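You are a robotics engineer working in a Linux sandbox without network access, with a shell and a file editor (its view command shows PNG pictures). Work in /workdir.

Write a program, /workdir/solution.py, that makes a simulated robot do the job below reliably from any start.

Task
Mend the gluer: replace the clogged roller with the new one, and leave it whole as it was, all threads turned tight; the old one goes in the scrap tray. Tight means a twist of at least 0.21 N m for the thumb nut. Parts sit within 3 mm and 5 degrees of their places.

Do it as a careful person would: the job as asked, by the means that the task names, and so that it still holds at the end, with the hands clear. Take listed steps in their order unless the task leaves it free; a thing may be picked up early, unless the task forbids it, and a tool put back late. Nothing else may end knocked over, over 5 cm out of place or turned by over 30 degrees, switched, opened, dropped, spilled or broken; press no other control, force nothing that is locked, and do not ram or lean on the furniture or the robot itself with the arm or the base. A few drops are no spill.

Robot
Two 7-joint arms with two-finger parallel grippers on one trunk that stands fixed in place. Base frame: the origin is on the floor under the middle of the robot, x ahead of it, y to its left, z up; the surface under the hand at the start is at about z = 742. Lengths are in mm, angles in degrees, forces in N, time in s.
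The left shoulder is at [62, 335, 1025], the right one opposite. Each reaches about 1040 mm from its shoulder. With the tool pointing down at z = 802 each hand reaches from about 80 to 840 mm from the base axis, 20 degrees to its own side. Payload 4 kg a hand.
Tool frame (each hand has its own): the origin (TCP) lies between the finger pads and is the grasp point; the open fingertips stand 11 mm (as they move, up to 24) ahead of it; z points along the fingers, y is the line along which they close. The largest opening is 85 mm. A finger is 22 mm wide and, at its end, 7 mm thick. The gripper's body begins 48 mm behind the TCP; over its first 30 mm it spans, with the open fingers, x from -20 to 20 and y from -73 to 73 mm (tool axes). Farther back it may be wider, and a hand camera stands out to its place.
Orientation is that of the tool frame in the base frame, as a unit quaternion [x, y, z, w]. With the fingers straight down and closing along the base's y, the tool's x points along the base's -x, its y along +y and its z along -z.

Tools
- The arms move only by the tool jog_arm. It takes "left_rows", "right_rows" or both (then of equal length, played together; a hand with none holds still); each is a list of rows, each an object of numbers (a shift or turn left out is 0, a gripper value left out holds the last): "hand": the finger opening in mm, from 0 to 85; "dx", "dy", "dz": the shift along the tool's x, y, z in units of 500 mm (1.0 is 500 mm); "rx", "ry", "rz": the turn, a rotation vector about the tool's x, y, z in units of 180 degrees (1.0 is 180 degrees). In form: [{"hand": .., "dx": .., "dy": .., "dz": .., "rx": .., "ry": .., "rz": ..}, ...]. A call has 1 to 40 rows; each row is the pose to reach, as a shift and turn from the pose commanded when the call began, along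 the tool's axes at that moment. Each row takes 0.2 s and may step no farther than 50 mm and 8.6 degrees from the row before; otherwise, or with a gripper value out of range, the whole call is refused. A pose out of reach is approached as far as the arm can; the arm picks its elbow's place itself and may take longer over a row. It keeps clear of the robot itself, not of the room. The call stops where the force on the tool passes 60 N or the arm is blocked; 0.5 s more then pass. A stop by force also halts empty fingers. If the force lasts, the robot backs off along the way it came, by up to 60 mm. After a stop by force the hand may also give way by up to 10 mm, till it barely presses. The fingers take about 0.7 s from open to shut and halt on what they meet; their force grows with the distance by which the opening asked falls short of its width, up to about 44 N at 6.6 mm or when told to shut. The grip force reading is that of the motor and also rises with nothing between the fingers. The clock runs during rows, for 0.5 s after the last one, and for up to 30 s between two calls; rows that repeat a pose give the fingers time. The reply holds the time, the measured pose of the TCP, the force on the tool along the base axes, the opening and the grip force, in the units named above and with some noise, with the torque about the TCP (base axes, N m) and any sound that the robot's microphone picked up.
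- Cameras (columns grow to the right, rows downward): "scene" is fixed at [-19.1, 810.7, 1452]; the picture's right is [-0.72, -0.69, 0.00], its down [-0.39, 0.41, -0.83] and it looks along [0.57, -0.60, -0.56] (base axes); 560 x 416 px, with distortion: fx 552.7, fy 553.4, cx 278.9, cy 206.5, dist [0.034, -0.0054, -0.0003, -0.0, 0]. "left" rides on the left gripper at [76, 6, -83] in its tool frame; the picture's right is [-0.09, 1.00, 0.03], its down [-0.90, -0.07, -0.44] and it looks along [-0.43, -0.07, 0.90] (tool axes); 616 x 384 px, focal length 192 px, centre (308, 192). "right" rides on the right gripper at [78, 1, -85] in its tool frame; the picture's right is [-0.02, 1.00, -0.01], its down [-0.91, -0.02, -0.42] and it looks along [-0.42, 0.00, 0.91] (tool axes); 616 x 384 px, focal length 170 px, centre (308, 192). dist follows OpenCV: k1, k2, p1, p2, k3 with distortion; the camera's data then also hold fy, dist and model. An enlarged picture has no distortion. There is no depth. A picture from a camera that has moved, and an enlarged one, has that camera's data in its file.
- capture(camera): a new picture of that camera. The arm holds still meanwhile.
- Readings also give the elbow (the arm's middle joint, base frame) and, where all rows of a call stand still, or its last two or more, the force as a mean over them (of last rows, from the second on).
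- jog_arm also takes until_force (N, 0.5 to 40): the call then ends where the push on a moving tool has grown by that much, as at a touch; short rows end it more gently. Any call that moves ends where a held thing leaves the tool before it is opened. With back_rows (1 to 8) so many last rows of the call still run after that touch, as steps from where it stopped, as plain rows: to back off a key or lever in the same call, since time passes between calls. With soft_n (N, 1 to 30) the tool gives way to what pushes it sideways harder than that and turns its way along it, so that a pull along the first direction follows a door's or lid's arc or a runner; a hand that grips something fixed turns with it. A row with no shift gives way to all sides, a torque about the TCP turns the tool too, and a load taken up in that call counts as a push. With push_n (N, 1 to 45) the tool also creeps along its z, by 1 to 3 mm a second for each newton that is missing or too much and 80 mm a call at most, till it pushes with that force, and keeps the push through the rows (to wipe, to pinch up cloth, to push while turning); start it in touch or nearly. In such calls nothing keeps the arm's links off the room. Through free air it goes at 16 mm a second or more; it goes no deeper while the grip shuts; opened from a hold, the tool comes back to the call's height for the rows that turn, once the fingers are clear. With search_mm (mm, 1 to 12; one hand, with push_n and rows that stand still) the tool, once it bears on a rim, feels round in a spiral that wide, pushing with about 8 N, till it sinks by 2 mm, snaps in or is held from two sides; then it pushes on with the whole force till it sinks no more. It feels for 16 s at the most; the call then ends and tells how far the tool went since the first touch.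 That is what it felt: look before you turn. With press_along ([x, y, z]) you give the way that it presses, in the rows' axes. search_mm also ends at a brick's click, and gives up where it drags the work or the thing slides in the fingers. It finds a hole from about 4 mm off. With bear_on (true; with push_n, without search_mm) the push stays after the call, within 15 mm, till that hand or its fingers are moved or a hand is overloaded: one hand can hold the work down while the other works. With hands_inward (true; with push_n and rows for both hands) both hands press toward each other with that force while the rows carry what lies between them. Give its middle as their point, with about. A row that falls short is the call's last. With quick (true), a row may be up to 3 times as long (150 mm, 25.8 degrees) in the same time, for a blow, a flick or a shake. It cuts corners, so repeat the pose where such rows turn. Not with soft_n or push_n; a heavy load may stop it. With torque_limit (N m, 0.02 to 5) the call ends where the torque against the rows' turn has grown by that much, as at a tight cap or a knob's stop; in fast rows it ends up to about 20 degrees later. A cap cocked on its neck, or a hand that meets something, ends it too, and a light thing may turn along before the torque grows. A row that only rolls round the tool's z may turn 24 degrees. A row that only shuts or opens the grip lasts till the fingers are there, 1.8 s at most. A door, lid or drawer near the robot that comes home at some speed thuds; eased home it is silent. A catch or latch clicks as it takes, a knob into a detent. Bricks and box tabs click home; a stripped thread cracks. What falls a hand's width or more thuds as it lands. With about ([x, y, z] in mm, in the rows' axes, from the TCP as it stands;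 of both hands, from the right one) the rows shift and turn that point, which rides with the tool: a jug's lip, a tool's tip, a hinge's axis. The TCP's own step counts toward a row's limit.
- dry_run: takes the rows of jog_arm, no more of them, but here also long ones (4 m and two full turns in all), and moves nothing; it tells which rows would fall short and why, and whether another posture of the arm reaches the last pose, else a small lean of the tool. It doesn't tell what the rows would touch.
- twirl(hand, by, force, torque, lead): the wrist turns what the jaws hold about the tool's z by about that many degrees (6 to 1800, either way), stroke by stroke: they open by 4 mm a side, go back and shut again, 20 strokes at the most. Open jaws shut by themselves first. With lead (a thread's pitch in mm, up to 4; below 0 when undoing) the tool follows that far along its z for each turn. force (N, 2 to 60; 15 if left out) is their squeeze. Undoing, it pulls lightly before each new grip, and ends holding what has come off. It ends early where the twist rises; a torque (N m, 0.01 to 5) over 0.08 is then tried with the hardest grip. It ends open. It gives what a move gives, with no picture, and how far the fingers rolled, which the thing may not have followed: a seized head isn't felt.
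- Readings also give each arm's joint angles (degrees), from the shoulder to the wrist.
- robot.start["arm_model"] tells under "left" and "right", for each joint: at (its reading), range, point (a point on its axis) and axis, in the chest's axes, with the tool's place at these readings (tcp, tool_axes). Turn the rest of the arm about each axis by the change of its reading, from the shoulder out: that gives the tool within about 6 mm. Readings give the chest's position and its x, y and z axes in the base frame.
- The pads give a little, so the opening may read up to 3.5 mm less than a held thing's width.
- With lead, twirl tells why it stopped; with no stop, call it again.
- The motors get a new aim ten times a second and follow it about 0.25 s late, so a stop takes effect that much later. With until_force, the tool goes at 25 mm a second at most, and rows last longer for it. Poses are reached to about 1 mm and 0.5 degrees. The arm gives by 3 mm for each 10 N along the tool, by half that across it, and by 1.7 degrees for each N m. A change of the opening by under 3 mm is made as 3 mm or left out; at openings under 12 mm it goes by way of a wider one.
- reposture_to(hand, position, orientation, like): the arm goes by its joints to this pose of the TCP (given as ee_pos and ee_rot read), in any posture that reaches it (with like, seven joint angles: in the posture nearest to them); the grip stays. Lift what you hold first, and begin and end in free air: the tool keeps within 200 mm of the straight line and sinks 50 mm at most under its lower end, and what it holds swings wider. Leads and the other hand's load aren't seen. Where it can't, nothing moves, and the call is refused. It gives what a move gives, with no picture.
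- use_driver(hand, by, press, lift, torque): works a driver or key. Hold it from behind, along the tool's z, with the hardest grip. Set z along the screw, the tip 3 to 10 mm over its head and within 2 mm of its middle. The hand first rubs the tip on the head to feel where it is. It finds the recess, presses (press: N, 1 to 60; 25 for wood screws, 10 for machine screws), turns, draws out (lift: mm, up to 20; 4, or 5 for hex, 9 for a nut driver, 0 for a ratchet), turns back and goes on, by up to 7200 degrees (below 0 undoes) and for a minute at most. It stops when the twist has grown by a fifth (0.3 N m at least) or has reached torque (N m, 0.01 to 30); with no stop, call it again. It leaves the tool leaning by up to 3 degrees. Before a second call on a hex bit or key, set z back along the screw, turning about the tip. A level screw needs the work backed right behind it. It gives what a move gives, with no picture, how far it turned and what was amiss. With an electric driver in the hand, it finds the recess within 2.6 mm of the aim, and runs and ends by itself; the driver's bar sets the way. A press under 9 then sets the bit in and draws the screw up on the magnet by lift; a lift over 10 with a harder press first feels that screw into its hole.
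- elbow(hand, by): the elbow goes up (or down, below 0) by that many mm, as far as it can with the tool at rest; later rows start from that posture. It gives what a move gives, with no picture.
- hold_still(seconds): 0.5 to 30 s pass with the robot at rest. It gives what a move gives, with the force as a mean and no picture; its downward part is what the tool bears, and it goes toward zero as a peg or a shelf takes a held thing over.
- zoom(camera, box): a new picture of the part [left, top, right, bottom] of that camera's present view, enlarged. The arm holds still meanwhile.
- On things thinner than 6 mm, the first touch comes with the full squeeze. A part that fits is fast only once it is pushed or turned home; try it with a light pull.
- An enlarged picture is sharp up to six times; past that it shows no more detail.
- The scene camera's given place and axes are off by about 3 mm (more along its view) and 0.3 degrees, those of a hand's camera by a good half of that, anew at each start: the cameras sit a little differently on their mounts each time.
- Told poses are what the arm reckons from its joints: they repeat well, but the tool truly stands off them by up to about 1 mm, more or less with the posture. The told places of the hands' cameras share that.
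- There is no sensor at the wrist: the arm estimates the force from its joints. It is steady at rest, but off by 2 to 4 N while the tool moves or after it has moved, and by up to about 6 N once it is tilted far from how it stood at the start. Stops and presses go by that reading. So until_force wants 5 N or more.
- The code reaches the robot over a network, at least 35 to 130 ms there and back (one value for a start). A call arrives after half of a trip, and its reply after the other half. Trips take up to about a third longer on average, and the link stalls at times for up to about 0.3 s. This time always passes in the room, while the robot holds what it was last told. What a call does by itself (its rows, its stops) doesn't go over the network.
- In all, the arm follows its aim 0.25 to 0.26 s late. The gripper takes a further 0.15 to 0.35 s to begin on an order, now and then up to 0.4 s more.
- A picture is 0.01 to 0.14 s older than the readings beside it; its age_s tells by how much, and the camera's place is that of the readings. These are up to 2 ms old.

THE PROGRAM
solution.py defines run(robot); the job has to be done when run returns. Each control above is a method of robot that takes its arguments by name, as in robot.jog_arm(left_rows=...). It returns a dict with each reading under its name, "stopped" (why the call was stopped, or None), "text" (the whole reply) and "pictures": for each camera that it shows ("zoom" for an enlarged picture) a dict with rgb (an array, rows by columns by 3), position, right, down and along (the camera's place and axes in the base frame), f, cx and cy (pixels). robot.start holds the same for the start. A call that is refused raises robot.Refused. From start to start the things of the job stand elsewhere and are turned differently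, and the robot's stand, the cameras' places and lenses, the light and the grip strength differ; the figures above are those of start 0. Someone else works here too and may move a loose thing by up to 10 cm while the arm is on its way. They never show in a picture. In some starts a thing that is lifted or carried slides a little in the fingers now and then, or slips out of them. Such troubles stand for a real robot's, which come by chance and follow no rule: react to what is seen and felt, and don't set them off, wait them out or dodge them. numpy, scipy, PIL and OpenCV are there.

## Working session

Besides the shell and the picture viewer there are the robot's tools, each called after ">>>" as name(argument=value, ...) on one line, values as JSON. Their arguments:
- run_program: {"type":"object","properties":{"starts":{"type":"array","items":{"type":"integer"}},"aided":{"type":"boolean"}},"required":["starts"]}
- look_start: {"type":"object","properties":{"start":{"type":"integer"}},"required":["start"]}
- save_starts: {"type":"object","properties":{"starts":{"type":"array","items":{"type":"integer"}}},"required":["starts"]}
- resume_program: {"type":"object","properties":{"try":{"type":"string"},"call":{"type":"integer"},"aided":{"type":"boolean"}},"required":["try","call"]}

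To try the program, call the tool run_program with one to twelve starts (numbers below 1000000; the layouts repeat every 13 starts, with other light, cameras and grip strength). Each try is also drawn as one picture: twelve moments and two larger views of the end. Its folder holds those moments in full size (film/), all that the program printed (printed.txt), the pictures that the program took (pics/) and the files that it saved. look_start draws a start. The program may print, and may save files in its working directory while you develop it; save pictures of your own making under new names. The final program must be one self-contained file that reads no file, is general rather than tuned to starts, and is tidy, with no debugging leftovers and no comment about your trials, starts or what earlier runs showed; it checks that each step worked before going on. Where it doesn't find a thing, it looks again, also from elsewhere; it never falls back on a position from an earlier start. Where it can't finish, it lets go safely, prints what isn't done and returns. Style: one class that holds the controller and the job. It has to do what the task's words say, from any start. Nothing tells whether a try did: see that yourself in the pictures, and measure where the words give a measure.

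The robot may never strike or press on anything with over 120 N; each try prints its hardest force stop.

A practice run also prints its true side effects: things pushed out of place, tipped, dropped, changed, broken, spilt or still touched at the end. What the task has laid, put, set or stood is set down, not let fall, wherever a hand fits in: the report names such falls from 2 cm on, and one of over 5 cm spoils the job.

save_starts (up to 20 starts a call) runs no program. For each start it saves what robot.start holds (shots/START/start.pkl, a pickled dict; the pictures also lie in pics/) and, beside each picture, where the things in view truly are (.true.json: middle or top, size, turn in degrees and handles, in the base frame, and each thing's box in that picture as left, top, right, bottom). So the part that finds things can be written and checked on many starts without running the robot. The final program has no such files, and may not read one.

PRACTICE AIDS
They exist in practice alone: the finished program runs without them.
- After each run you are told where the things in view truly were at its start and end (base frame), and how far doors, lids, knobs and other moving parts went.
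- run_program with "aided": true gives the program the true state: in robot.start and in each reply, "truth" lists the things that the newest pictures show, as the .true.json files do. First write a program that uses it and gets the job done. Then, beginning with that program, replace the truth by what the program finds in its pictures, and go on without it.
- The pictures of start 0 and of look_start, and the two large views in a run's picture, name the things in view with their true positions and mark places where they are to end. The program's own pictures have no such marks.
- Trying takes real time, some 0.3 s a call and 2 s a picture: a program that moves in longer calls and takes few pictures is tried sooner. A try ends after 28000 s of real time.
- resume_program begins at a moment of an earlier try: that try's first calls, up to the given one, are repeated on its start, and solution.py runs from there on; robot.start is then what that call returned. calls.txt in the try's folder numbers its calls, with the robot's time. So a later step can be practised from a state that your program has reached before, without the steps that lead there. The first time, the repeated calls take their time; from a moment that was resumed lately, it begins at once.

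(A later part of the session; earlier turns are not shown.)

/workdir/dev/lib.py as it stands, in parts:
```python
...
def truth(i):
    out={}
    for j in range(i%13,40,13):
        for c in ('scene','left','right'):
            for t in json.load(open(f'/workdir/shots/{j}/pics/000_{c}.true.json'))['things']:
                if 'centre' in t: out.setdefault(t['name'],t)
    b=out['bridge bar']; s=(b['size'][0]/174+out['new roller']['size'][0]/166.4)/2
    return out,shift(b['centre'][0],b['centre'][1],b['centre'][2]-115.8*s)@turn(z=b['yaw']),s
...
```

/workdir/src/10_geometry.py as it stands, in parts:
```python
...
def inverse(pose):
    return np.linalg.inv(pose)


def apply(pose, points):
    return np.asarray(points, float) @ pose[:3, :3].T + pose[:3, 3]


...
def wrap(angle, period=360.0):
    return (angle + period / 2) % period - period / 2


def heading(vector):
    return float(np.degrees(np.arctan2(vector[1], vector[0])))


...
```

```bash
cd /workdir && cat src/70_look.py src/80_plan.py
```

```text
    # -------------------------------------------------------------------------------------------------- seeing

    def bodies(self, without=None):
        """Shape and pose of everything whose place is known."""
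        return [(thing.shape, thing.pose) for thing in (self.gluer, self.tray, *self.parts.values())
                if thing is not without and not thing.lost]

    def look(self, points=None, margin=0.0):
        """A view from the working hand: all it sees, or these points and a margin round them, enlarged."""
        side, lens = self.arm.side, self.arm.lens
        self.pause()
        if points is None:
            self.call("capture", camera=side)
        else:
            pixels, depth = project(lens, apply(inverse(self.tool()), points))
            border = (margin * lens.f / depth)[:, None]
            low, high = np.clip([(pixels - border).min(0), (pixels + border).max(0)], 0, lens.size)
            half = lens.size * max(1 / 6, ((high - low) / lens.size).max()) / 2
            middle = np.clip((low + high) / 2, half, lens.size - half)
            self.call("zoom", camera=side, box=np.r_[middle - half, middle + half].round().astype(int).tolist())
        picture = self.state["pictures"][side if points is None else "zoom"]
        self.arm.tool = camera_of(picture) @ inverse(self.arm.camera)
        if self.held:
            self.held.pose = self.tool() @ self.held.in_hand
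        return remounted(make_view(picture, self.tool(), self.reading("grip_width")), self.arm.mount)

    def overview(self):
        """A wide view with its colours read; the map of bare bench takes over what lies under the camera."""
        view = self.look()
        read_colours(view, self.gluer.pose[:3, 3], self.bodies())
        self.chart(view)
        return view

    def chart(self, view):
        pixels, _ = project(view, self.grid)
        steep = np.linalg.norm(self.grid[..., :2] - view.eye[:2], axis=2) < view.eye[2] - self.grid[..., 2]
        seen, wood = sample(view.open, pixels) == 1, sample(view.wood, pixels) > 0.5
        self.bare = (self.bare | seen & wood) & ~ndimage.binary_opening(seen & steep & ~wood, np.ones((3, 3)))

    def look_down_on(self, point, roll=80.0):
        """Brings a hand's camera high over a point of the bench."""
        if length(point[:2] - self.arm.shoulder[:2]) > 800:
            self.use_nearest(point)
        yaw = heading(point - self.arm.shoulder) + self.arm.sign * roll
        self.travel(self.within_reach(tool_pose((*point[:2], self.gluer.pose[2, 3] + 310), yaw) @ shift(x=-50)),
                    opening=85)

    def circle_gluer(self):
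        """Takes the working hand round the gluer and yields an enlarged view of it from each side."""
        pose, scale = self.gluer.pose, self.gluer.scale
        corners = apply(pose, scale * np.vstack([solid.corners for solid in frame_solids()]))
        middle = apply(pose, (0, 25, 0))
        first = 1 if self.roll(self.arm, self.tool()) > 0 else -1
        for roll, aside, height in ((100, 90, 250), (100, -90, 205), (-80, 90, 250), (-80, -90, 205)):
            yaw = heading(middle - self.arm.shoulder) + first * roll
            station = tool_pose(middle + (0, 0, height), yaw) @ shift(30, aside)
            self.travel(self.within_reach(station), opening=85)
            yield self.look(corners, 12)

    def survey(self):
        """Finds the gluer, its size, the bare bench round it, the scrap tray and the new roller."""
        fitted = [(part.shape, part.seat) for name, part in make_parts(1.0).items() if name != "new roller"]
        solids = frame_solids() + [solid for shape, seat in fitted for solid in placed(shape.solids, seat)]
        whole, usual, middle = make_shape(solids, 4.0), make_shape(solids, 4.0, 1.05), self.gluer.pose[:3, 3]
        pictures = self.robot.start["pictures"]
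        views = [make_view(pictures[arm.side], arm.tool, 85) for arm in self.arms]
        scene = read_colours(make_view(pictures["scene"]), middle)
        for sideways in (0, 300, -300, 0):
            views = [read_colours(view, middle) for view in views]
            guess = search(usual, turn(), [scene, *views], middle, 750, np.arange(0, 360, 10), 1, pitch=6.0)[0]
            self.gluer.pose, close_ups = guess, []
            self.use_nearest(apply(guess, (-120, 0, 0)))
            for view in self.circle_gluer():
                close_ups.append(view)
                views.append(self.look())
            pose, scale, _, support = max((calibrate(whole, [], guess, size, views[-4:], 16) for size in
                                           (0.96, 1.05, 1.14)), key=lambda result: result[3])
            if support > SEEN:
                break
            self.look_down_on(middle + (0, sideways, 0))
            views.append(self.look())
        else:
            raise RuntimeError("the gluer is not to be seen")
        pose, scale, self.arm.mount, _ = calibrate(make_shape(frame_solids(), 2.5), fitted, pose, scale, close_ups, 5,
                                                   self.arm.mount)
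        error = self.feel_height(apply(pose, (0, 0, BRIDGE_TOP * scale)), heading(pose[:3, 0]))
        pose, self.arm.mount, self.arm.calibrated = raised(pose, error), raised(self.arm.mount, -error), True
        self.gluer = Record(shape=make_shape(frame_solids(), 2.0, scale), pose=pose, scale=scale, lost=False)
        self.parts = make_parts(scale)
        for name in ["clogged roller", *STACK]:
            part = self.parts[name]
            part.pose, part.seated, part.lost = pose @ part.seat, True, False
        self.grid = grid_around(pose[:3, 3], 550, MAP_PITCH)
        self.bare = np.zeros(self.grid.shape[:2], bool)
        self.overviews = [read_colours(view, pose[:3, 3], self.bodies()) for view in views]
        for view in self.overviews:
            self.chart(view)
        roller = self.parts["new roller"]
        for thing, rest in ((self.tray, turn()), (roller, roller.rests[0])):
            thing.pose = search(thing.shape, rest, views, pose[:3, 3], 550, np.arange(0, 180, 7.5), 1)[0]
        self.find(roller)
        self.find_tray()

    def feel_height(self, point, yaw):
        """Touches a flat top with the shut fingers. Returns how much higher it is than the camera made it."""
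        touch = min((tool_pose(point + (0, 0, fingertip(0)), yaw + flip) for flip in (0, 180)),
                    key=lambda tool: abs(self.roll(self.arm, tool)))
        self.travel(raised(touch, 25), opening=0)
        error = self.touch_down(touch, 12)
        self.move(raised(touch, 25))
        if abs(error) > 12:
            raise RuntimeError("the gluer is not to be felt where it was seen")
        return error

    def calibrate_camera(self):
        """Finds how the working hand's camera sits, by the gluer."""
        back = inverse(self.gluer.pose)
        others = [(shape, back @ pose) for shape, pose in self.bodies(self.gluer)]
        _, _, mount, support = calibrate(self.gluer.shape, others, self.gluer.pose, 1.0, list(self.circle_gluer()), 6,
                                         self.arm.mount, known=True)
        if support < SEEN:
            raise RuntimeError(f"the {self.arm.side} camera does not make out the gluer")
        self.arm.mount, self.arm.calibrated = mount, True

    def sight(self, thing, guess, reach):
        """Takes a close look where a thing should be. Notes its pose and returns True if it is there."""
        view = self.look(apply(guess, thing.shape.corners), reach + 5)
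        turning = np.degrees(reach / np.abs(thing.shape.corners).max()) / 2
        spread = [reach / 2, reach / 2, *thing.unevenness, turning]
        pose, support = fit(thing.shape, guess, [view], spread, reach, self.bodies(thing))
        if support > SEEN:
            thing.pose, thing.lost = pose, False
        return support > SEEN

    def scan(self, thing):
        """Yields points of the bench with a view of each: a thing's last place from two sides, then all round."""
        thing.lost = True
        around = apply(self.gluer.pose, [(0, -120, 0), (-280, 0, 0), (280, 0, 0), (100, 200, 0)])
        for centre, roll in [(None, 80), (None, -80), *product(around, [80])]:
            centre = np.r_[thing.pose[:2, 3], self.gluer.pose[2, 3]] if centre is None else centre
            self.look_down_on(centre, roll)
            yield centre, self.overview()

    def find_tray(self):
        for centre, view in self.scan(self.tray):
            self.tray.pose, size = red_oblong(view, centre)
            if 205 < size[0] < 275 and 100 < size[1] < 155 and length(self.tray.pose[:3, 3] - centre) < 120:
                self.tray.shape, self.tray.lost = tray_shape(size), False
                return
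        raise RuntimeError("the scrap tray is not to be seen")

    def find(self, part):
        for centre, view in self.scan(part):
            for rest in part.rests:
                for guess in search(part.shape, rest, [view], centre, 240, np.arange(0, 360, 10), 2, pitch=3.0):
                    if self.sight(part, guess, 12):
                        return
        raise RuntimeError(f"the {part.name} is not to be seen")

    def check_hold(self):
        """Measures how the held part lies in the fingers. Returns the view, which also shows what is below it."""
        part, lens = self.held, moved(self.arm.lens, self.tool())
        lens.screens = [(Record(solids=hand_solids(part.width)), self.tool())]
        view = self.look(outline(part.shape, part.pose, lens)[0], 22)
        tool = self.tool()
        pose, support = fit(part.shape, part.pose, [view], [0.6, 0.4, 0.3, 0.3, 0.4, 0.5], 2, frame=tool)
        slid, better = fit(part.shape, part.pose, [view], [5, 0.4, 5, 0.3, 8, 0.5], 10, frame=tool)
        if better > support + 0.05:
            pose, support = slid, better
        if support < SEEN:
            raise RuntimeError(f"the {part.name} lies askew in the fingers")
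        part.pose, part.in_hand = pose, inverse(tool) @ pose
        return view

    # ------------------------------------------------------------------------------------------------ planning

    def clash(self, arm, tool, part):
        """The price of the open hand's coming near known things, or into room that no view has shown empty."""
        points = apply(tool, hand_points(part.width + 14, tuple(arm.lens.eye)))
        price = 0.0
        for shape, pose in self.bodies(part):
            local = apply(inverse(pose), points)
            local = local[((local > shape.corners.min(0) - 4) & (local < shape.corners.max(0) + 4)).all(1)]
            if len(local):
                price += 10 * inside(shape.solids, local, 4).any() + 40 * np.sqrt(inside(shape.solids, local).sum())
        local = apply(inverse(self.gluer.pose), points)
        unknown = (local[:, 2] > 60) & (np.abs(local[:, :2]).max(1) > 160)
        for view in self.overviews:
            unknown &= sample(view.wood * view.open, project(view, points[None])[0])[0] < 0.5
        return price + 30 * unknown.mean()

    def cheapest(self, part, options):
        """Of rows of price, arm, tool poses and outcome: the outcome that costs least with strain and clashes."""
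        priced = [(price + sum(max(self.strain(arm, tool), self.strain(arm, raised(tool, HOVER))) for tool in tools),
                   arm, tools, outcome) for price, arm, tools, outcome in options]
        least, best = np.inf, None
        for price, arm, tools, outcome in sorted(priced, key=lambda row: row[0])[:150]:
            if price >= least:
                break
            price += sum(self.clash(arm, tool, part) for tool in tools)
            if price < least:
                least, best = price, outcome
        return best

    def choose_grip(self, part, goal):
        """The arm and the tool pose, in the part's frame, to take it by; if at all possible, one that fits the goal."""
        options = []
        for arm, twin, (grip, price) in product(self.arms, part.twins, part.grips):
            grip, price = twin @ grip, price + 15 * (arm is not self.arm) + 25 * (not arm.calibrated)
            if self.strain(arm, part.pose @ grip) < np.inf:
                options.append((price + 300, arm, [part.pose @ grip], (arm, grip)))
                options += [(price + extra, arm, [part.pose @ grip, end @ grip], (arm, grip))
                            for end, extra in self.variants(part, goal)]
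        choice = self.cheapest(part, options)
        if choice is None:
            raise RuntimeError(f"the {part.name} is out of reach")
        return choice

    @staticmethod
    def variants(part, goal):
        """The poses that are as good as the goal; turning a part end for end has a small price."""
        return [] if goal is None else [(goal @ twin, 5 * (twin[0, 0] < 0)) for twin in part.twins]

    def reachable(self, goals):
        """Of pairs of pose and price for the held part, the best that its arm can bring it to; or None."""
        grip = inverse(self.held.in_hand)
        return self.cheapest(self.held, [(price, self.arm, [pose @ grip], pose) for pose, price in goals])

    def clearance(self, lying):
        """Over the map: how far the held part, lying so, and the fingers would be from all that isn't bare bench."""
        part, free = self.held, self.bare.astype(np.uint8)
        for shape, pose in self.bodies(part):
            fill_hull(free, (apply(pose, shape.corners) - self.grid[0, 0])[:, 1::-1] / MAP_PITCH, 0)
        room = ndimage.distance_transform_edt(np.pad(free, 1))[1:-1, 1:-1] * MAP_PITCH
        fingers = apply(inverse(part.in_hand), box((-12, 12), np.array([-1, 1]) * (part.width / 2 + 18), (0, 1), PLAIN).corners)
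        footprint = np.zeros((61, 61), np.uint8)
        fill_hull(footprint, (np.vstack([part.shape.corners, fingers]) @ lying[:3, :3].T)[:, 1::-1] / MAP_PITCH + 30, 1)
        return cv2.erode(room, footprint)

    def free_spots(self, near):
        """Poses on the near half of the bench for the held part, priced by want of room and distance from a point."""
        part, grip = self.held, inverse(self.held.in_hand)
        lying = min((rest @ twin for rest, twin in product(part.rests, part.twins)), key=lambda pose: (pose @ grip)[2, 2])
        reach = np.linalg.norm(self.grid[..., :2] - self.arm.shoulder[:2], axis=2)
        remoteness = 0.1 * np.linalg.norm(self.grid[..., :2] - near[:2], axis=2) + np.maximum(0, abs(reach - 480) - 190)
        remoteness[apply(inverse(self.gluer.pose), self.grid)[..., 1] > 30] = np.inf
        spots = []
        for yaw in heading(self.gluer.pose[:3, 0]) - heading((lying @ grip)[:3, 0]) + np.arange(0, 360, 45):
            clearance = self.clearance(turn(z=yaw) @ lying)
            price = np.where(clearance > 12, remoteness + np.maximum(0, 32 - clearance), np.inf)
            best = np.argwhere((price == ndimage.minimum_filter(price, 5)) & (price < np.inf))
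            spots += [(shift(*self.grid[i, j]) @ turn(z=yaw) @ lying, price[i, j]) for i, j in best]
        return spots

    def is_free(self, spot):
        cell = ((spot[:3, 3] - self.grid[0, 0])[:2] / MAP_PITCH).round().astype(int)
        return self.clearance(spot)[tuple(cell)] > 0
```

```bash
cd /workdir && cat src/90_job.py dev/debug.py
```

```text
    # ------------------------------------------------------------------------------------------------ handling

    def take(self, part, goal):
        """Picks a part up, out of its seat or off the bench, in a way that suits its goal."""
        for _ in range(4):
            if part.lost:
                self.find(part)
            arm, grip = self.choose_grip(part, goal)
            self.use(arm)
            if not arm.calibrated:
                self.calibrate_camera()
            self.travel(raised(part.pose @ grip, HOVER), opening=part.width + 30)
            if self.sight(part, part.pose, 4):
                break
            part.lost = not part.seated
        else:
            raise RuntimeError(f"the {part.name} is not where it was seen")
        grasp = part.pose @ grip
        self.move(raised(grasp, HOVER))
        self.set_opening(part.width + 14)
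        self.settle(raised(grasp, HOVER - 10), 0.5)
        self.move(grasp, stride=5, until_force=9)
        self.clamp(part, inverse(grip))
        if part.threaded and part.seated:
            self.unscrew(part)
        lift, part.seated = part.entry + 6 if part.seated else 20, False
        self.move(raised(self.tool(), lift), stride=5, until_force=30)

    def clamp(self, part, in_hand):
        self.set_opening(0)
        if abs(self.reading("grip_width") - part.width) > 4:
            raise RuntimeError(f"the fingers did not close on the {part.name}")
        self.held, part.in_hand = part, in_hand

    def release(self, rise=0.0):
        part, self.held = self.held, None
        self.set_opening(part.width + 14)
        if rise:
            self.move(raised(self.tool(), rise), stride=25)

    def touch_down(self, end, doubt=3.0):
        """Lowers the tool toward a pose till it is borne, twice at the same height. Returns how far above it that is."""
        if self.tool()[2, 3] > end[2, 3] + doubt + 3:
            self.glide(raised(end, doubt), stride=4, until_force=7)
        for _ in range(4):
            before = self.tool()[2, 3]
            if not self.glide(raised(end, -doubt - 6), stride=1.2, until_force=6):
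                return -np.inf
            if before - self.tool()[2, 3] < 0.6:
                break
        return self.tool()[2, 3] - end[2, 3]

    def lower(self, goal):
        return self.touch_down(goal @ inverse(self.held.in_hand))

    def park(self, near):
        """Sets the held part down on bare bench, not far from a point."""
        part = self.held
        for _ in range(6):
            spot = self.reachable(self.free_spots(near))
            if spot is None:
                break
            self.travel(raised(spot @ inverse(part.in_hand), HOVER + 15))
            self.check_hold()
            self.overview()
            if self.is_free(spot):
                self.move(raised(spot @ inverse(part.in_hand), 25), stride=15)
                if abs(self.lower(spot)) < 4:
                    part.pose = raised(part.pose, spot[2, 3] - part.pose[2, 3])
                    self.release(HOVER)
                    return
                self.bare &= np.linalg.norm(self.grid[..., :2] - spot[:2, 3], axis=2) > 60
        raise RuntimeError(f"there is no room for the {part.name}")

    def scrap_place(self):
        return raised(self.tray.pose, TRAY_FLOOR + ROLLER_RADIUS * self.gluer.scale)

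    def scrap(self, goal):
        """Lays the held roller in the scrap tray."""
        part = self.held
        self.travel(raised(goal @ inverse(part.in_hand), HOVER))
        self.check_hold()
        self.move(raised(goal @ inverse(part.in_hand), HOVER - 5))
        if abs(self.lower(goal)) > 6:
            self.tray.lost = True
            raise RuntimeError(f"the {part.name} does not reach the tray's floor")
        self.release(HOVER)
        part.lost = not self.sight(part, part.pose, 10)
        self.find_tray()
        corners = apply(inverse(self.tray.pose) @ part.pose, part.shape.corners)
        if part.lost or (np.abs(corners) > self.tray.shape.corners.max(0))[:, :2].any():
            raise RuntimeError(f"the {part.name} does not lie in the tray")

    def insert(self, goal):
        """Lowers the held part into its seat, lined up by sight and, where it catches, by feel."""
        part = self.held
        seat = inverse(self.gluer.pose) @ goal
        floor = THREAD * self.gluer.scale * part.threaded
        self.travel(raised(goal @ inverse(part.in_hand), part.entry + 10))
        for offset in [(0, 0), (0, 0), *0.9 * circle(1, 2), *1.8 * circle(1, 2), *1.2 * circle(1, 6)[[1, 2, 4, 5]]]:
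            view = self.check_hold()
            goal = self.gluer_in(view, goal) @ seat
            aim = shift(*self.tool()[:2, :2] @ offset) @ goal
            self.move(raised(aim @ inverse(part.in_hand), part.entry + 10))
            self.settle(raised(aim @ inverse(part.in_hand), part.entry + 2))
            above = self.lower(raised(aim, floor))
            if abs(above) < 2.5:
                break
            self.move(raised(goal @ inverse(part.in_hand), part.entry + 10), stride=5, until_force=30)
        else:
            raise RuntimeError(f"the {part.name} does not go into its seat")
        part.seated = True
        if part.threaded:
            self.screw_down(part, goal)
        self.release(HOVER)
        part.pose = goal
        self.confirm_seat(part, seat)

    def gluer_in(self, view, place):
        """The gluer's pose as this view has it near a place, which cancels what the arm and camera are off by."""
        pose, support = fit(self.gluer.shape, self.gluer.pose, [view], [1, 1, 0.5, 0.1, 0.1, 0.2], 3,
                            self.bodies(self.gluer), level_frame(place))
        return pose if support > SEEN else self.gluer.pose

    def confirm_seat(self, part, seat):
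        if not self.sight(part, part.pose, 4):
            raise RuntimeError(f"the {part.name} is not to be seen in its seat")
        miss = inverse(self.gluer.pose @ seat) @ part.pose
        if length(miss[:3, 3]) > 2.5:
            raise RuntimeError(f"the {part.name} sits {length(miss[:3, 3]):.1f} mm off its place")

    # ------------------------------------------------------------------------------------------------- threads

    def twist(self, angle, lead=0.0, stride=23.9, **options):
        """Rolls the tool clockwise, as seen from above, and advances it by the lead for each turn."""
        shares = np.linspace(0, angle, 2 + int(abs(angle) / stride))[1:]
        return self.jog([np.array([0, 0, lead * share / 360, 0, 0, share]) for share in shares], **options)

    def regrip(self, nut, place, roll):
        """Lets go of a nut that sits on its stud, and grips it anew with the wrist at that roll."""
        self.release()
        self.twist(self.roll(self.arm, self.tool()) - roll)
        grip = nut.grips[0][0]
        centred = shift(*place[:3, 3]) @ turn(z=heading(self.tool()[:3, 0])) @ grip
        if not self.is_at(centred, 1.3):
            self.settle(centred, 0.8)
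        self.clamp(nut, inverse(grip))

    def comes_off(self):
        """Pulls lightly at the held nut."""
        before = self.tool()[2, 3]
        self.jog([np.array([0, 0, -3, 0, 0, 0])] * 2)
        if self.tool()[2, 3] - before > 2.0:
            return True
        self.jog([np.array([0, 0, 3, 0, 0, 0])])
        return False

    def unscrew(self, nut):
        scale, place = self.gluer.scale, nut.pose
        end = (self.gluer.pose @ nut.seat)[2, 3] + THREAD * scale
        for _ in range(16):
            angle = SWEEP - self.roll(self.arm, self.tool())
            self.twist(-angle, PITCH * scale)
            place = raised(place, min(PITCH * scale * angle / 360, end - place[2, 3]))
            if place[2, 3] > end - 3 and self.comes_off():
                return
            self.regrip(nut, place, -SWEEP)
        raise RuntimeError(f"the {nut.name} does not come off")

    def screw_down(self, nut, seat):
        """Starts the held nut on its thread, runs it down and tightens it."""
        pitch, start = PITCH * self.gluer.scale, self.tool()
        angles = np.arange(0, self.roll(self.arm, start) + SWEEP, 8.0)
        self.follow([start] + [raised(turn_about(seat[:3, 3], (0, 0, -angle)) @ start, -1.5 - pitch * angle / 360)
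                               for angle in angles])
        height = THREAD * self.gluer.scale - pitch * angles.max(initial=0) / 360
        for stroke in range(20):
            self.regrip(nut, raised(seat, max(height, 0)), SWEEP)
            if stroke == 1 and self.comes_off():
                nut.seated = False
                raise RuntimeError(f"the {nut.name} has not caught its thread")
            stopped = self.twist(2 * SWEEP, pitch, torque_limit=TWIST_LIMIT)
            height -= pitch * (SWEEP - self.roll(self.arm, self.tool())) / 360
            if stopped or height < 0:
                self.regrip(nut, raised(seat, max(height, 0)), 60)
                if self.tighten():
                    return
        raise RuntimeError(f"the {nut.name} does not get tight")

    def tighten(self):
        """Turns the held nut on in short goes. It is tight once three more of them end on the twist than run out."""
        count = 0
        while 0 <= count < 3 and self.roll(self.arm, self.tool()) > -SWEEP:
            count += 1 if self.twist(24, stride=4, torque_limit=TWIST_LIMIT) else -1
        return count == 3

    # ------------------------------------------------------------------------------------------------- the job

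    def bring(self, part, place=None, put=None):
        """Takes a part and puts it at the pose that place() gives, or else aside. Starts over after a mishap."""
        aside = apply(self.gluer.pose, (120, -130, 0))
        for _ in range(6):
            try:
                self.free_hand()
                if self.tray.lost:
                    self.find_tray()
                goal = place() if place else None
                self.take(part, goal)
                end = self.reachable(self.variants(part, goal))
                if end is not None:
                    return put(end)
                self.park(aside if goal is None else goal[:3, 3])
                if goal is None:
                    return None
            except RuntimeError as mishap:
                print(f"Once more: {mishap}.")
        raise RuntimeError(f"the {part.name} could not be brought to its place")

    def free_hand(self):
        """After a mishap: sets down what the hand still holds, and opens it."""
        if self.held and self.held.seated:
            self.release(HOVER)
        elif self.held:
            self.park(self.held.pose[:3, 3])
        elif self.reading("grasp_force") > 10:
            self.set_opening(min(85, self.reading("grip_width") + 14))

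    def mend(self):
        self.survey()
        for name in reversed(STACK):
            self.bring(self.parts[name])
        self.bring(self.parts["clogged roller"], self.scrap_place, self.scrap)
        for name in ["new roller", *STACK]:
            part = self.parts[name]
            self.bring(part, lambda: self.gluer.pose @ part.seat, self.insert)

    def run(self):
        try:
            self.mend()
        except RuntimeError as failure:
            print(f"Not finished: {failure}.")
        for arm in self.arms:
            self.rest(arm)


def run(robot):
    GluerMender(robot).run()


# ======================= dev hooks =======================
import time as _time, pickle as _pickle, sys as _sys, traceback as _tb
np.set_printoptions(precision=2, suppress=True, linewidth=220)
_M = GluerMender; _log = open('log.txt', 'w'); _me = [None]; _n = [0]; _calls = [0]
def _say(*a):
    print(f"[{_calls[0]} {_me[0].state['clock']:.0f}]", *a, file=_log, flush=True)
def _p(T): return f"{T[:3,3].round(1)}{Rotation.from_matrix(T[:3,:3]).as_euler('ZYX',degrees=True).round(1)}"
def _draw(v, bodies, name, others=()):
    im = v.rgb[:, :, ::-1].copy()
    for (sh, p), c in zip(bodies, [(255, 0, 255), (0, 255, 255)][-len(bodies):]):
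        for u in project(v, outline(sh, p, v, others)[0])[0]:
            cv2.circle(im, tuple(int(x) for x in np.round(u * 16)), 10, c, -1, cv2.LINE_AA, 4)
    cv2.putText(im, name, (4, 376), 0, 0.5, (0, 255, 255), 1)
    return im
def _slim(v): return {k: x for k, x in vars(v).items() if k in ('rgb', 'axes', 'f', 'eye', 'centre', 'size', 'tool')}
_fit = fit
def fit(shape, pose, views, spread, reach, others=(), frame=None):
    r = _fit(shape, pose, views, spread, reach, others, frame)
    m = _me[0]; who = _sys._getframe(1).f_code.co_name
    things = [m.gluer, m.tray, *m.parts.values()]
    name = min([t for t in things if t.shape is shape], key=lambda t: length((t.pose - pose)[:3, 3]))
    name = getattr(name, 'name', 'gluer')
    f = level_frame(pose) if frame is None else frame
    d = np.r_[f[:3, :3].T @ (r[0] - pose)[:3, 3], f[:3, :3].T @ rotation_of(r[0] @ inverse(pose))]
    _n[0] += 1
    _say(f'  fit{_n[0]} {who} {name} reach {reach} sup {r[1]:.2f} d', d.round(2))
    cv2.imwrite(f'f{_n[0]:03d}.jpg', _draw(views[0], [(shape, r[0])], f'{who} {name} {r[1]:.2f}', others))
    v = views[0]
    if not hasattr(v, 'saved'):
        v.saved = True
        _pickle.dump(dict(view=_slim(v), w=float(m.reading('grip_width')), name=name, pose=pose, result=r, scale=m.gluer.scale, who=who,
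                          poses={getattr(t, 'name', 'gluer' if t is m.gluer else 'tray'): t.pose for t in things if not t.lost}), open(f'f{_n[0]:03d}.pkl', 'wb'))
    return r
_cal = calibrate
def calibrate(shape, others, pose, scale, views, reach, mount=None, **k):
    r = _cal(shape, others, pose, scale, views, reach, mount, **k)
    _say('  calibrate', _p(r[0]), 'scale %.4f sup %.2f' % (r[1], r[3]), '' if mount is None else f'mount {apply(r[2], _me[0].arm.lens.eye) - _me[0].arm.lens.eye} {rotation_of(r[2])}')
    if mount is not None:
        S = r[0] @ stretch(*[r[1]] * 3)
        cv2.imwrite(f'cal_{_me[0].arm.side}.jpg', np.hstack([_draw(remounted(v, r[2]), [(shape, S)], '', [(o, S @ s) for o, s in others]) for v in views]))
        _pickle.dump(([_slim(v) for v in views], pose, scale), open(f'cal_{_me[0].arm.side}.pkl', 'wb'))
    return r
def _wrap(name, before=None, after=None):
    f = getattr(_M, name)
    def g(self, *a, **k):
        if before: _say(name, before(self, *a, **k))
        try: r = f(self, *a, **k)
        except RuntimeError as e:
            if not hasattr(e, 'said'): e.said = 1; _say('!!', name, e)
            raise
        if after: _say(' ', name, '->', after(self, r, *a, **k))
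        return r
    setattr(_M, name, g)
_call = _M.call; _raw = open('raw.txt', 'w')
def _c(self, control, **k):
    r = _call(self, control, **k); _calls[0] += 1
    fr = _sys._getframe(1); names = []
    while fr and len(names) < 6:
        if fr.f_code.co_name not in ('g', 'jog', 'follow'): names.append(fr.f_code.co_name)
        fr = fr.f_back
    rows = k.get(self.arm.side + '_rows')
    print(_calls[0], '%.1f' % self.state['clock'], self.arm.side[0], control, '<'.join(names[:3]), len(rows) if rows else '', _p(self.tool() @ DOWN), 'F', self.reading('force'), 'M', self.reading('moment'), 'w', self.reading('grip_width'), self.reading('grasp_force'), 'j', self.reading('joint angles').round().astype(int), r or '', self.state.pop('sound', '') or '', file=_raw, flush=True)
    return r
_M.call = _c
def _snap(self):
    d = {k: v for k, v in vars(self).items() if k not in ('robot', 'state')}
    _pickle.dump(d, open(f'snap{_calls[0]}.pkl', 'wb')) if False else None
_wrap('bring', before=lambda s, p, *a: '=== ' + p.name)
_wrap('find', before=lambda s, p, *a: p.name, after=lambda s, r, p, *a: _p(p.pose))
_wrap('choose_grip', after=lambda s, r, p, g: f'{r[0].side} {_p(p.pose @ r[1] @ DOWN)} roll {s.roll(r[0], p.pose @ r[1]):.0f} strain {s.strain(r[0], p.pose @ r[1]):.0f} clash {s.clash(r[0], p.pose @ r[1], p):.0f}')
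_wrap('lower', after=lambda s, r, g, *a, **k: f'{r:.2f} miss {(s.held.pose - g)[:2, 3]} F {s.reading("force")} at {_p(inverse(s.gluer.pose) @ g)}')
_wrap('find_tray', after=lambda s, r: f'{_p(s.tray.pose)} {s.tray.shape.corners.max(0)*2}')
_wrap('feel_height', after=lambda s, r, *a: round(r, 2))
_wrap('comes_off', after=lambda s, r: r)
_wrap('tighten', after=lambda s, r, *a: r)
for _k in ('take', 'park', 'insert', 'scrap', 'survey'): _wrap(_k)
_ch = _M.chart
def _chart(self, view):
    _ch(self, view); cv2.imwrite('bare.png', self.bare[::-1, ::-1].astype(np.uint8) * 255)
_M.chart = _chart
def run(robot):
    t0 = _time.time(); m = _me[0] = _M(robot)
    try: m.run()
    except Exception: print(_tb.format_exc()[-900:])
    print('calls', _calls[0], 'clock', m.state['clock'], 'real', round(_time.time() - t0), 'cpu', round(_time.process_time()))
def _dump(self, name):
    d = {k: v for k, v in vars(self).items() if k not in ('robot', 'state', 'overviews')}
    d['overviews'] = [_slim(v) for v in self.overviews]
    _pickle.dump(d, open(name, 'wb'))
    return ''
_wrap('survey', after=lambda s, r: _dump(s, 'survey.pkl'))
```

```bash
cd /workdir; cat dev/lib.py dev/ed.py dev/m.py dev/t1.py dev/t6.py dev/t8.py; ls runs; nproc
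```

```text
import pickle,sys,json,os,glob
exec(compile(''.join(open(_f).read() for _f in sorted(glob.glob('/workdir/src/*.py'))),'/workdir/solution.py','exec'))
np.set_printoptions(precision=2,suppress=True,linewidth=200)
def draw(v,bodies,sc=1.0,name=''):
    im=cv2.resize(v.rgb[:,:,::-1],None,fx=sc,fy=sc,interpolation=cv2.INTER_CUBIC)
    for i,(sh,p) in enumerate(bodies):
        P,_=outline(sh,p,v,bodies[:i]+bodies[i+1:])
        for u in project(v,P)[0]:
            u=((u+0.5)*sc-0.5); cv2.circle(im,tuple(np.round(u*16).astype(int)),10,[(0,255,255),(255,0,255),(0,0,255),(255,255,0)][i%4],-1,cv2.LINE_AA,4)
    cv2.putText(im,name,(4,14),0,0.5,(0,255,255),1)
    return im
def sheet(ims,cols,out):
    H=max(i.shape[0] for i in ims); W=max(i.shape[1] for i in ims)
    ims=[np.pad(i,((0,H-i.shape[0]),(0,W-i.shape[1]),(0,0))) for i in ims]
    while len(ims)%cols: ims.append(ims[0]*0)
    cv2.imwrite(out,np.vstack([np.hstack(ims[i:i+cols]) for i in range(0,len(ims),cols)]))
def start(i): return pickle.load(open(f'/workdir/shots/{i}/start.pkl','rb'))
def truth(i):
    out={}
    for j in range(i%13,40,13):
        for c in ('scene','left','right'):
            for t in json.load(open(f'/workdir/shots/{j}/pics/000_{c}.true.json'))['things']:
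                if 'centre' in t: out.setdefault(t['name'],t)
    b=out['bridge bar']; s=(b['size'][0]/174+out['new roller']['size'][0]/166.4)/2
    return out,shift(b['centre'][0],b['centre'][1],b['centre'][2]-115.8*s)@turn(z=b['yaw']),s
def tool_of(s,h):
    T=np.eye(4); T[:3,:3]=Rotation.from_quat(s[h+'_ee_rot']).as_matrix(); T[:3,3]=s[h+'_ee_pos']; return T
def start_views(s,cams=('left','right','scene')):
    return [make_view(s['pictures'][h],*((tool_of(s,h),85) if h!='scene' else ())) for h in cams]
def unslim(d,w=85):
    v=Record(**d); v.smooth=cv2.GaussianBlur(v.rgb.astype(np.float32),(0,0),1.0)
    v.screens=[] if v.tool is None else [(Record(solids=hand_solids(w)),v.tool)]
    return v
def loadfit(path):
    d=Record(**pickle.load(open(path,'rb'))); d.view=unslim(d.view,d.w); return d
def cam(v):
    C=np.eye(4); C[:3,:3]=v.axes; C[:3,3]=v.eye; return C
def six(T): return np.r_[T[:3,3],rotation_of(T)]
def loadpic(p):
    d=json.load(open(p.replace('.png','.json'))); d['rgb']=cv2.imread(p)[:,:,::-1]; return d
def loadsurvey(r):
    S=Record(**pickle.load(open(r+'/survey.pkl','rb'))); S.overviews=[unslim(v) for v in S.overviews]
    S.known=[(t.shape,t.pose) for t in (S.gluer,*S.parts.values()) if t is not S.parts['new roller']]
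    return S
def sub(name, *pairs):
    import glob
    f, = glob.glob(f'/workdir/src/{name}*.py') if name[0].isdigit() else [name]
    s = open(f).read()
    for a, b in zip(pairs[::2], pairs[1::2]):
        if isinstance(a, tuple):
            i = s.index(a[0]); j = s.index(a[1], i + 1) if a[1] else len(s)
            s = s[:i] + b + s[j:]
        else:
            assert s.count(a) == 1, (f, s.count(a), a)
            s = s.replace(a, b)
    open(f, 'w').write(s)
import sys, cv2, numpy as np
# montage: m.py out cols scale files...
out, cols, sc = sys.argv[1], int(sys.argv[2]), float(sys.argv[3])
ims = []
for f in sys.argv[4:]:
    im = cv2.imread(f)
    im = cv2.resize(im, None, fx=sc, fy=sc, interpolation=cv2.INTER_CUBIC if sc > 1 else cv2.INTER_AREA)
    cv2.putText(im, '/'.join(f.split('/')[-3:]).replace('.png','').replace('runs/','').replace('pics/',''), (4, 14), 0, 0.45, (0, 255, 255), 1)
    ims.append(im)
H = max(i.shape[0] for i in ims); W = max(i.shape[1] for i in ims)
rows = -(-len(ims) // cols)
M = np.zeros((rows * H, cols * W, 3), np.uint8)
for k, im in enumerate(ims):
    M[(k // cols) * H:(k // cols) * H + im.shape[0], (k % cols) * W:(k % cols) * W + im.shape[1]] = im
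cv2.imwrite(out, M)
exec(open('/workdir/dev/lib.py').read())
import time
fitted = [(part.shape, part.seat) for name, part in make_parts(1.0).items() if name != "new roller"]
solids = frame_solids() + [solid for shape, seat in fitted for solid in placed(shape.solids, seat)]
usual=make_shape(solids,4.0,1.05); middle=np.array([550,0,742.])
out=[]; t0=time.time()
for i in range(int(sys.argv[1])):
    s=start(i); _,G,sc=truth(i)
    views=[read_colours(v,grid_around(middle,260,6)) for v in start_views(s)]
    g=search(usual,[turn()],views,middle,600,12.0,1)[0]
    out.append(f'{i}:{length((g-G)[:2,3]):.0f}/{wrap(heading(g[:3,0])-heading(G[:3,0])):.0f}')
print(*out, time.time()-t0)
exec(open('/workdir/dev/lib.py').read())
import time
ims=[]
for r in ['013_start0','015_start1','013_start2','015_start3','012_start4','015_start5','015_start6','013_start7','015_start8','015_start9','015_start10','015_start11','015_start12']:
    S=loadsurvey('/workdir/runs/'+r); G=S.gluer.pose; i=int(r[9:])
    for v in S.overviews: v.open=uncovered(v)
    e=bench_edge(S.overviews,G)
    grid=apply(G,grid_around((0,e+560,0),560,5.0)[:,:int((150-e)/5)])
    views=[read_colours(v,grid,S.known) for v in S.overviews]
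    t=truth(i)[0]['new roller']; p=make_parts(S.gluer.scale)['new roller']; t0=time.time()
    gs=search(p.shape,[turn()],views,apply(G,(0,-250,0)),500,6.0,3,S.known)
    tr=red_oblong(views,G[:3,3],600)
    print(r,e,[f"{length(g[:2,3]-t['centre'][:2]):.0f}/{wrap(heading(g[:3,0])-t['yaw'],180):.0f}" for g in gs],'%.1f'%(time.time()-t0),(tr[0]-S.tray.pose)[:2,3].round(),np.round(tr[1]))
    a=[]
    for v in views:
        px=project(v,grid)[0]; a.append(np.dstack([sample(v.wood,px)*0,sample(v.wood,px),sample(v.unknown-v.wood,px)]))
    ims.append(cv2.resize((np.sum(a,axis=0)*100).clip(0,255).astype(np.uint8).transpose(1,0,2)[::-1],None,fx=2,fy=2))
sheet(ims,3,'/workdir/v/a.png')
exec(open('/workdir/dev/lib.py').read())
import time
ims=[]; stats={}; t0=time.time()
for r in sorted(glob.glob('/workdir/runs/'+sys.argv[1])):
    parts=None; last=None
    for f in sorted(glob.glob(r+'/f*.pkl')):
        d=loadfit(f)
        if d.who!='check_hold' or d.name==last: last=None if d.who=='sight' else last; continue
        last=d.name
        parts=parts or make_parts(d.scale); p=parts[d.name]; v=d.view; tool=v.tool
        pose,s0=fit(p.shape,d.pose,[v],[0.6,0.4,0.3,0.3,0.4,0.5],2,frame=tool)
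        res=[]
        for x,z,a in product((0,-5,5,-10,10),(0,5),(0,)):
            fr=tool@shift(x,0,z)@turn(y=a)
            res.append(fit(p.shape,fr@inverse(tool)@d.pose,[v],[2,0.4,2,0.3,2,0.5],4,frame=fr))
        q,s1=max(res,key=lambda r:r[1]); m=six(inverse(tool)@q@inverse(d.pose)@tool)
        stats.setdefault(d.name.replace('left ','').replace('right ',''),[]).append(np.r_[s0,s1-s0,m[[0,2,4]]])
        if s1-s0>0.02 or s0<0.62:
            print(f[14:],d.name,'%.2f %.2f'%(s0,s1),m); ims.append(draw(v,[(p.shape,q)],0.65,f[14:]))
for k,a in stats.items(): print(k,len(a),np.median(a,axis=0),np.percentile(a,10,axis=0),np.percentile(a,90,axis=0))
print(time.time()-t0)
sheet(ims[:16],4,'/workdir/v/a.png')
002_start0
003_start0
004_start0
005_start0
006_start0
007_start0
008_start0
010_start0
011_start0
012_start1
012_start11
012_start2
012_start4
012_start5
012_start6
012_start7
012_start9
013_start0
013_start2
013_start7
014_start0
015_start1
015_start10
015_start11
015_start12
015_start3
015_start4
015_start5
015_start6
015_start8
015_start9
2
```

View /workdir/start0/pics/000_scene.png

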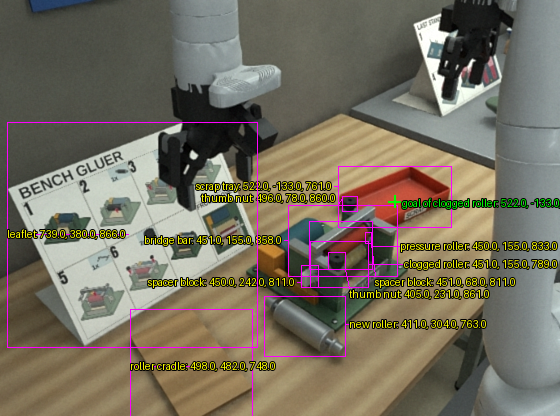

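```bash
cd /workdir && sed -i 's/e=bench_edge(S.overviews,G)/e=bench_edge(S.overviews,G,S.known)/' dev/t6.py && python dev/t6.py && python - <<'E'
exec(open('/workdir/dev/lib.py').read())
for i in range(13):
    t,G,s=truth(i); B=inverse(G)
    print(i,'s %.3f'%s,G[:3,3].round(),round(heading(G[:3,0])),*[f"{k[:7]}{apply(B,t[k]['centre']).round().astype(int)}{wrap(t[k]['yaw']-heading(G[:3,0])):.0f}" for k in ('new roller','roller cradle','scrap tray','leaflet','clogged roller') if k in t], [k for k in t if k not in ('new roller','roller cradle','scrap tray','leaflet','clogged roller','pressure roller','thumb nut','spacer block','bridge bar')])
E
```

```text
013_start0 -218.0 ['4/0', '272/81', '251/-72'] 2.7 [-6.  4.] [233. 132.]
015_start1 -222.0 ['1/5', '441/23', '463/14'] 2.7 [-10.  -1.] [227. 144.]
013_start2 -222.0 ['5/-3', '667/-43', '520/-43'] 2.7 [-5.  4.] [243. 127.]
015_start3 -220.0 ['6/-1', '348/-10', '192/-37'] 2.6 [-2.  2.] [227. 132.]
012_start4 -224.0 ['0/-2', '508/-47', '334/34'] 2.7 [ -8. -10.] [251. 128.]
015_start5 -218.0 ['17/-6', '725/-38', '121/-14'] 2.8 [-1.  8.] [222. 116.]
015_start6 -222.0 ['9/4', '641/-45', '460/-61'] 2.7 [-8.  6.] [237. 133.]
013_start7 -220.0 ['9/-4', '700/-86', '540/-79'] 2.9 [-3.  6.] [252. 129.]
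015_start8 -224.0 ['4/1', '540/-8', '303/-62'] 2.6 [-9.  5.] [239. 146.]
015_start9 -216.0 ['589/-8', '140/-65', '417/1'] 2.9 [-7. -1.] [240. 136.]
015_start10 -222.0 ['4/1', '224/82', '347/10'] 2.7 [-2.  4.] [238. 121.]
015_start11 -218.0 ['2/-1', '334/73', '450/-58'] 2.8 [-15.  19.] [214. 127.]
015_start12 -224.0 ['7/-3', '109/69', '659/87'] 2.5 [-1.  5.] [246. 122.]
0 s 0.999 [451. 155. 742.] -90 new rol[-149  -40   21]-90 roller [-327   47    6]-11 scrap t[288  71  19]-11 leaflet[-225  288  124]-1 clogged[ 0  0 47]0 []
1 s 1.008 [602.  96. 746.] -89 new rol[ -62 -174   21]3 roller [-325    2    6]26 scrap t[270 110  18]-10 clogged[ 0  0 48]0 []
2 s 1.052 [ 527. -100.  732.] -91 new rol[-294   40   28]159 roller [-294   40    6]-21 scrap t[300 111  19]19 clogged[ 0  0 50]0 []
3 s 0.990 [503. 114. 742.] -96 new rol[-191 -135   21]-2 roller [-314   26    6]138 scrap t[292  71  17]-15 leaflet[-292  258  125]6 clogged[ 0 -1 47]0 []
4 s 1.016 [599.  37. 730.] -88 new rol[-260  -70   28]135 roller [-260  -70    6]-45 scrap t[313  84  20]-4 leaflet[-310  261  135]11 clogged[ 0  0 49]0 []
5 s 1.102 [502. 214. 747.] -89 new rol[-369   26   26]-28 roller [-246   -8    6]-37 scrap t[305 109  16]9 leaflet[-251  295  137]15 clogged[ 0 -1 52]0 []
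6 s 1.037 [651. -22. 750.] -86 new rol[-278  118   27]-33 roller [-254   54    5]-31 clogged[ 0  0 48]0 []
7 s 1.146 [510. 411. 740.] -97 new rol[-304   11   31]-34 roller [-333   33    7]-34 scrap t[310 112  19]-16 leaflet[-282  324  138]-6 clogged[ 0 -1 55]0 []
8 s 1.019 [655. 231. 745.] -91 new rol[-167  -59   21]-99 roller [-316  -18    6]170 clogged[ 0  0 48]0 []
9 s 1.128 [596. 359. 731.] -84 new rol[-227  103   24]108 clogged[ 0  0 54]0 []
10 s 0.990 [492.  38. 739.] -92 new rol[-153  -18   20]-89 roller [-297   50    5]13 scrap t[267  83  18]8 clogged[ 0 -1 47]0 []
11 s 1.087 [548. 393. 744.] -52 new rol[ -73 -127   23]20 roller [-345   27    6]48 clogged[ 0  0 51]0 []
12 s 0.978 [490.  87. 750.] -86 new rol[-274  136   26]170 roller [-249   91    5]-14 scrap t[289  84  18]-14 leaflet[-292  333  128]-8 clogged[ 0  0 46]0 []
```

View /workdir/v/a.png

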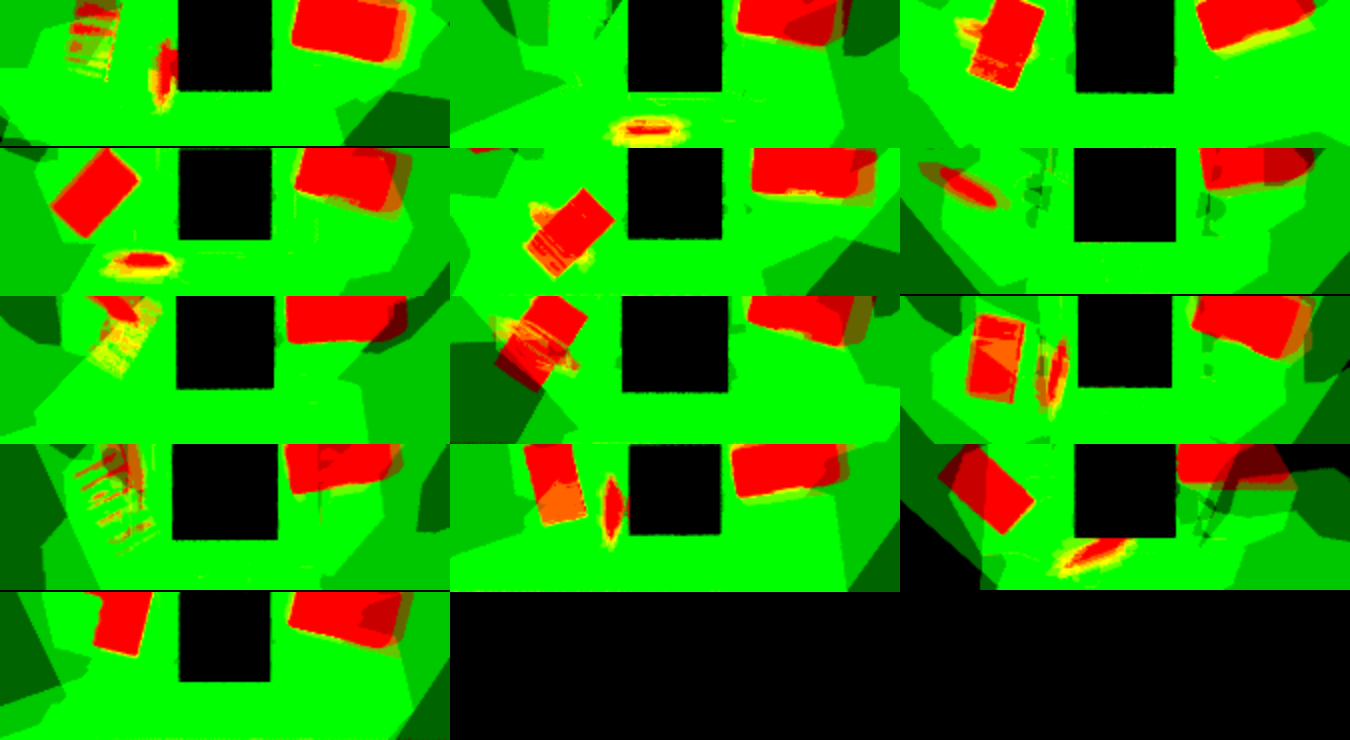

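```bash
cd /workdir && cat runs/015_start9/log.txt | head -30 | cut -c1-200; ls runs/015_start9/pics | head -30; grep -h "lower ->" runs/015_start*/log.txt | awk '{print $5}' | sort -n | uniq -c | awk '{printf "%s:%s ", $2,$1}' | head -c 1500
```

```text
[19 26]   calibrate [596.3 360.6 738.3][-84.  -0.   0.] scale 1.1024 sup 0.55 
[19 26]   calibrate [596.  359.  734.7][-84.   0.   0.] scale 1.1266 sup 0.74 
[19 26]   calibrate [596.  359.  734.5][-84.   0.  -0.] scale 1.1271 sup 0.74 
[19 26]   calibrate [596.  358.8 733. ][-83.8   0.    0. ] scale 1.1315 sup 0.72 mount [ 0.23  1.66 -0.01] [ 0.16  0.12 -0.2 ]
[25 43]   feel_height -> -2.48
[25 43] find new roller
[30 52]   fit1 sight new roller reach 12 sup 0.62 d [ 2.   -2.35 -0.2  -0.02 -0.13  3.69]
[30 52]   find -> [674.7 596.3 753.7][23.7 -0.1 -0. ]
[33 58]   find_tray -> [725.6  99.3 730.5][-73.8   0.    0. ] [235.04 125.81  70.  ]
[33 58]   survey -> 
[33 58] bring === right nut
[33 58]   choose_grip -> left [656.3 278.3 882.5][ 6.2 -0.   0. ] roll 12 strain 0 clash 0
[36 61]   fit2 sight right nut reach 4 sup 0.74 d [-0.19  0.42  1.18  0.01 -0.04 -0.08]
[68 132]   comes_off -> False
[74 144]   comes_off -> False
[80 156]   comes_off -> False
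[86 169]   comes_off -> False
[92 182]   comes_off -> False
[97 194]   comes_off -> True
[103 202]   fit3 check_hold right nut reach 2 sup 0.82 d [ 0.51 -0.1   0.25  0.06 -0.19 -0.02]
[103 202]   fit4 check_hold right nut reach 10 sup 0.82 d [ 0.3  -0.09  0.49  0.05 -0.48 -0.01]
[108 208]   lower -> 0.80 miss [-0.09  0.38] F [-1.3  0.2  2.3] at [ 118.6 -158.7   10.7][45. -0. -0.]
[110 211] bring === left nut
[110 211]   choose_grip -> left [535.7 439.4 882.5][ 6.2 -0.   0. ] roll -6 strain 0 clash 0
[114 215]   fit5 sight left nut reach 4 sup 0.78 d [-0.03 -0.32  1.53 -0.09  0.11 14.53]
[144 280]   comes_off -> False
[150 292]   comes_off -> False
[156 304]   comes_off -> False
[162 315]   comes_off -> False
[168 327]   comes_off -> False
000_left.json
000_left.png
000_right.json
000_right.png
000_scene.json
000_scene.png
007_zoom.json
007_zoom.png
008_left.json
008_left.png
011_zoom.json
011_zoom.png
012_left.json
012_left.png
017_zoom.json
017_zoom.png
018_left.json
018_left.png
022_zoom.json
022_zoom.png
023_left.json
023_left.png
036_left.json
036_left.png
037_zoom.json
037_zoom.png
041_left.json
041_left.png
044_zoom.json
044_zoom.png
-1.47:1 -1.40:2 -1.39:1 -1.24:1 -0.77:1 -0.76:1 -0.70:1 -0.54:1 -0.50:1 -0.44:1 -0.43:2 -0.39:1 -0.36:1 -0.31:1 -0.26:2 -0.25:1 -0.23:1 -0.21:1 -0.19:1 -0.18:1 -0.16:1 -0.13:1 -0.12:2 -0.07:4 -0.03:1 0.00:2 0.01:2 0.03:2 0.04:1 0.05:1 0.06:1 0.08:1 0.09:3 0.10:4 0.11:1 0.13:3 0.15:1 0.17:1 0.19:2 0.20:2 0.21:1 0.23:1 0.25:2 0.26:1 0.32:1 0.34:1 0.38:2 0.43:1 0.46:1 0.49:1 0.50:2 0.52:1 0.53:3 0.55:1 0.56:1 0.58:1 0.59:1 0.62:1 0.63:1 0.66:2 0.71:1 0.73:2 0.75:2 0.77:1 0.78:1 0.80:1 0.81:1 0.85:1 0.86:1 0.88:1 0.93:2 0.97:1 1.08:2 1.11:1 1.92:1 2.38:1 5.23:1 5.86:1 
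```

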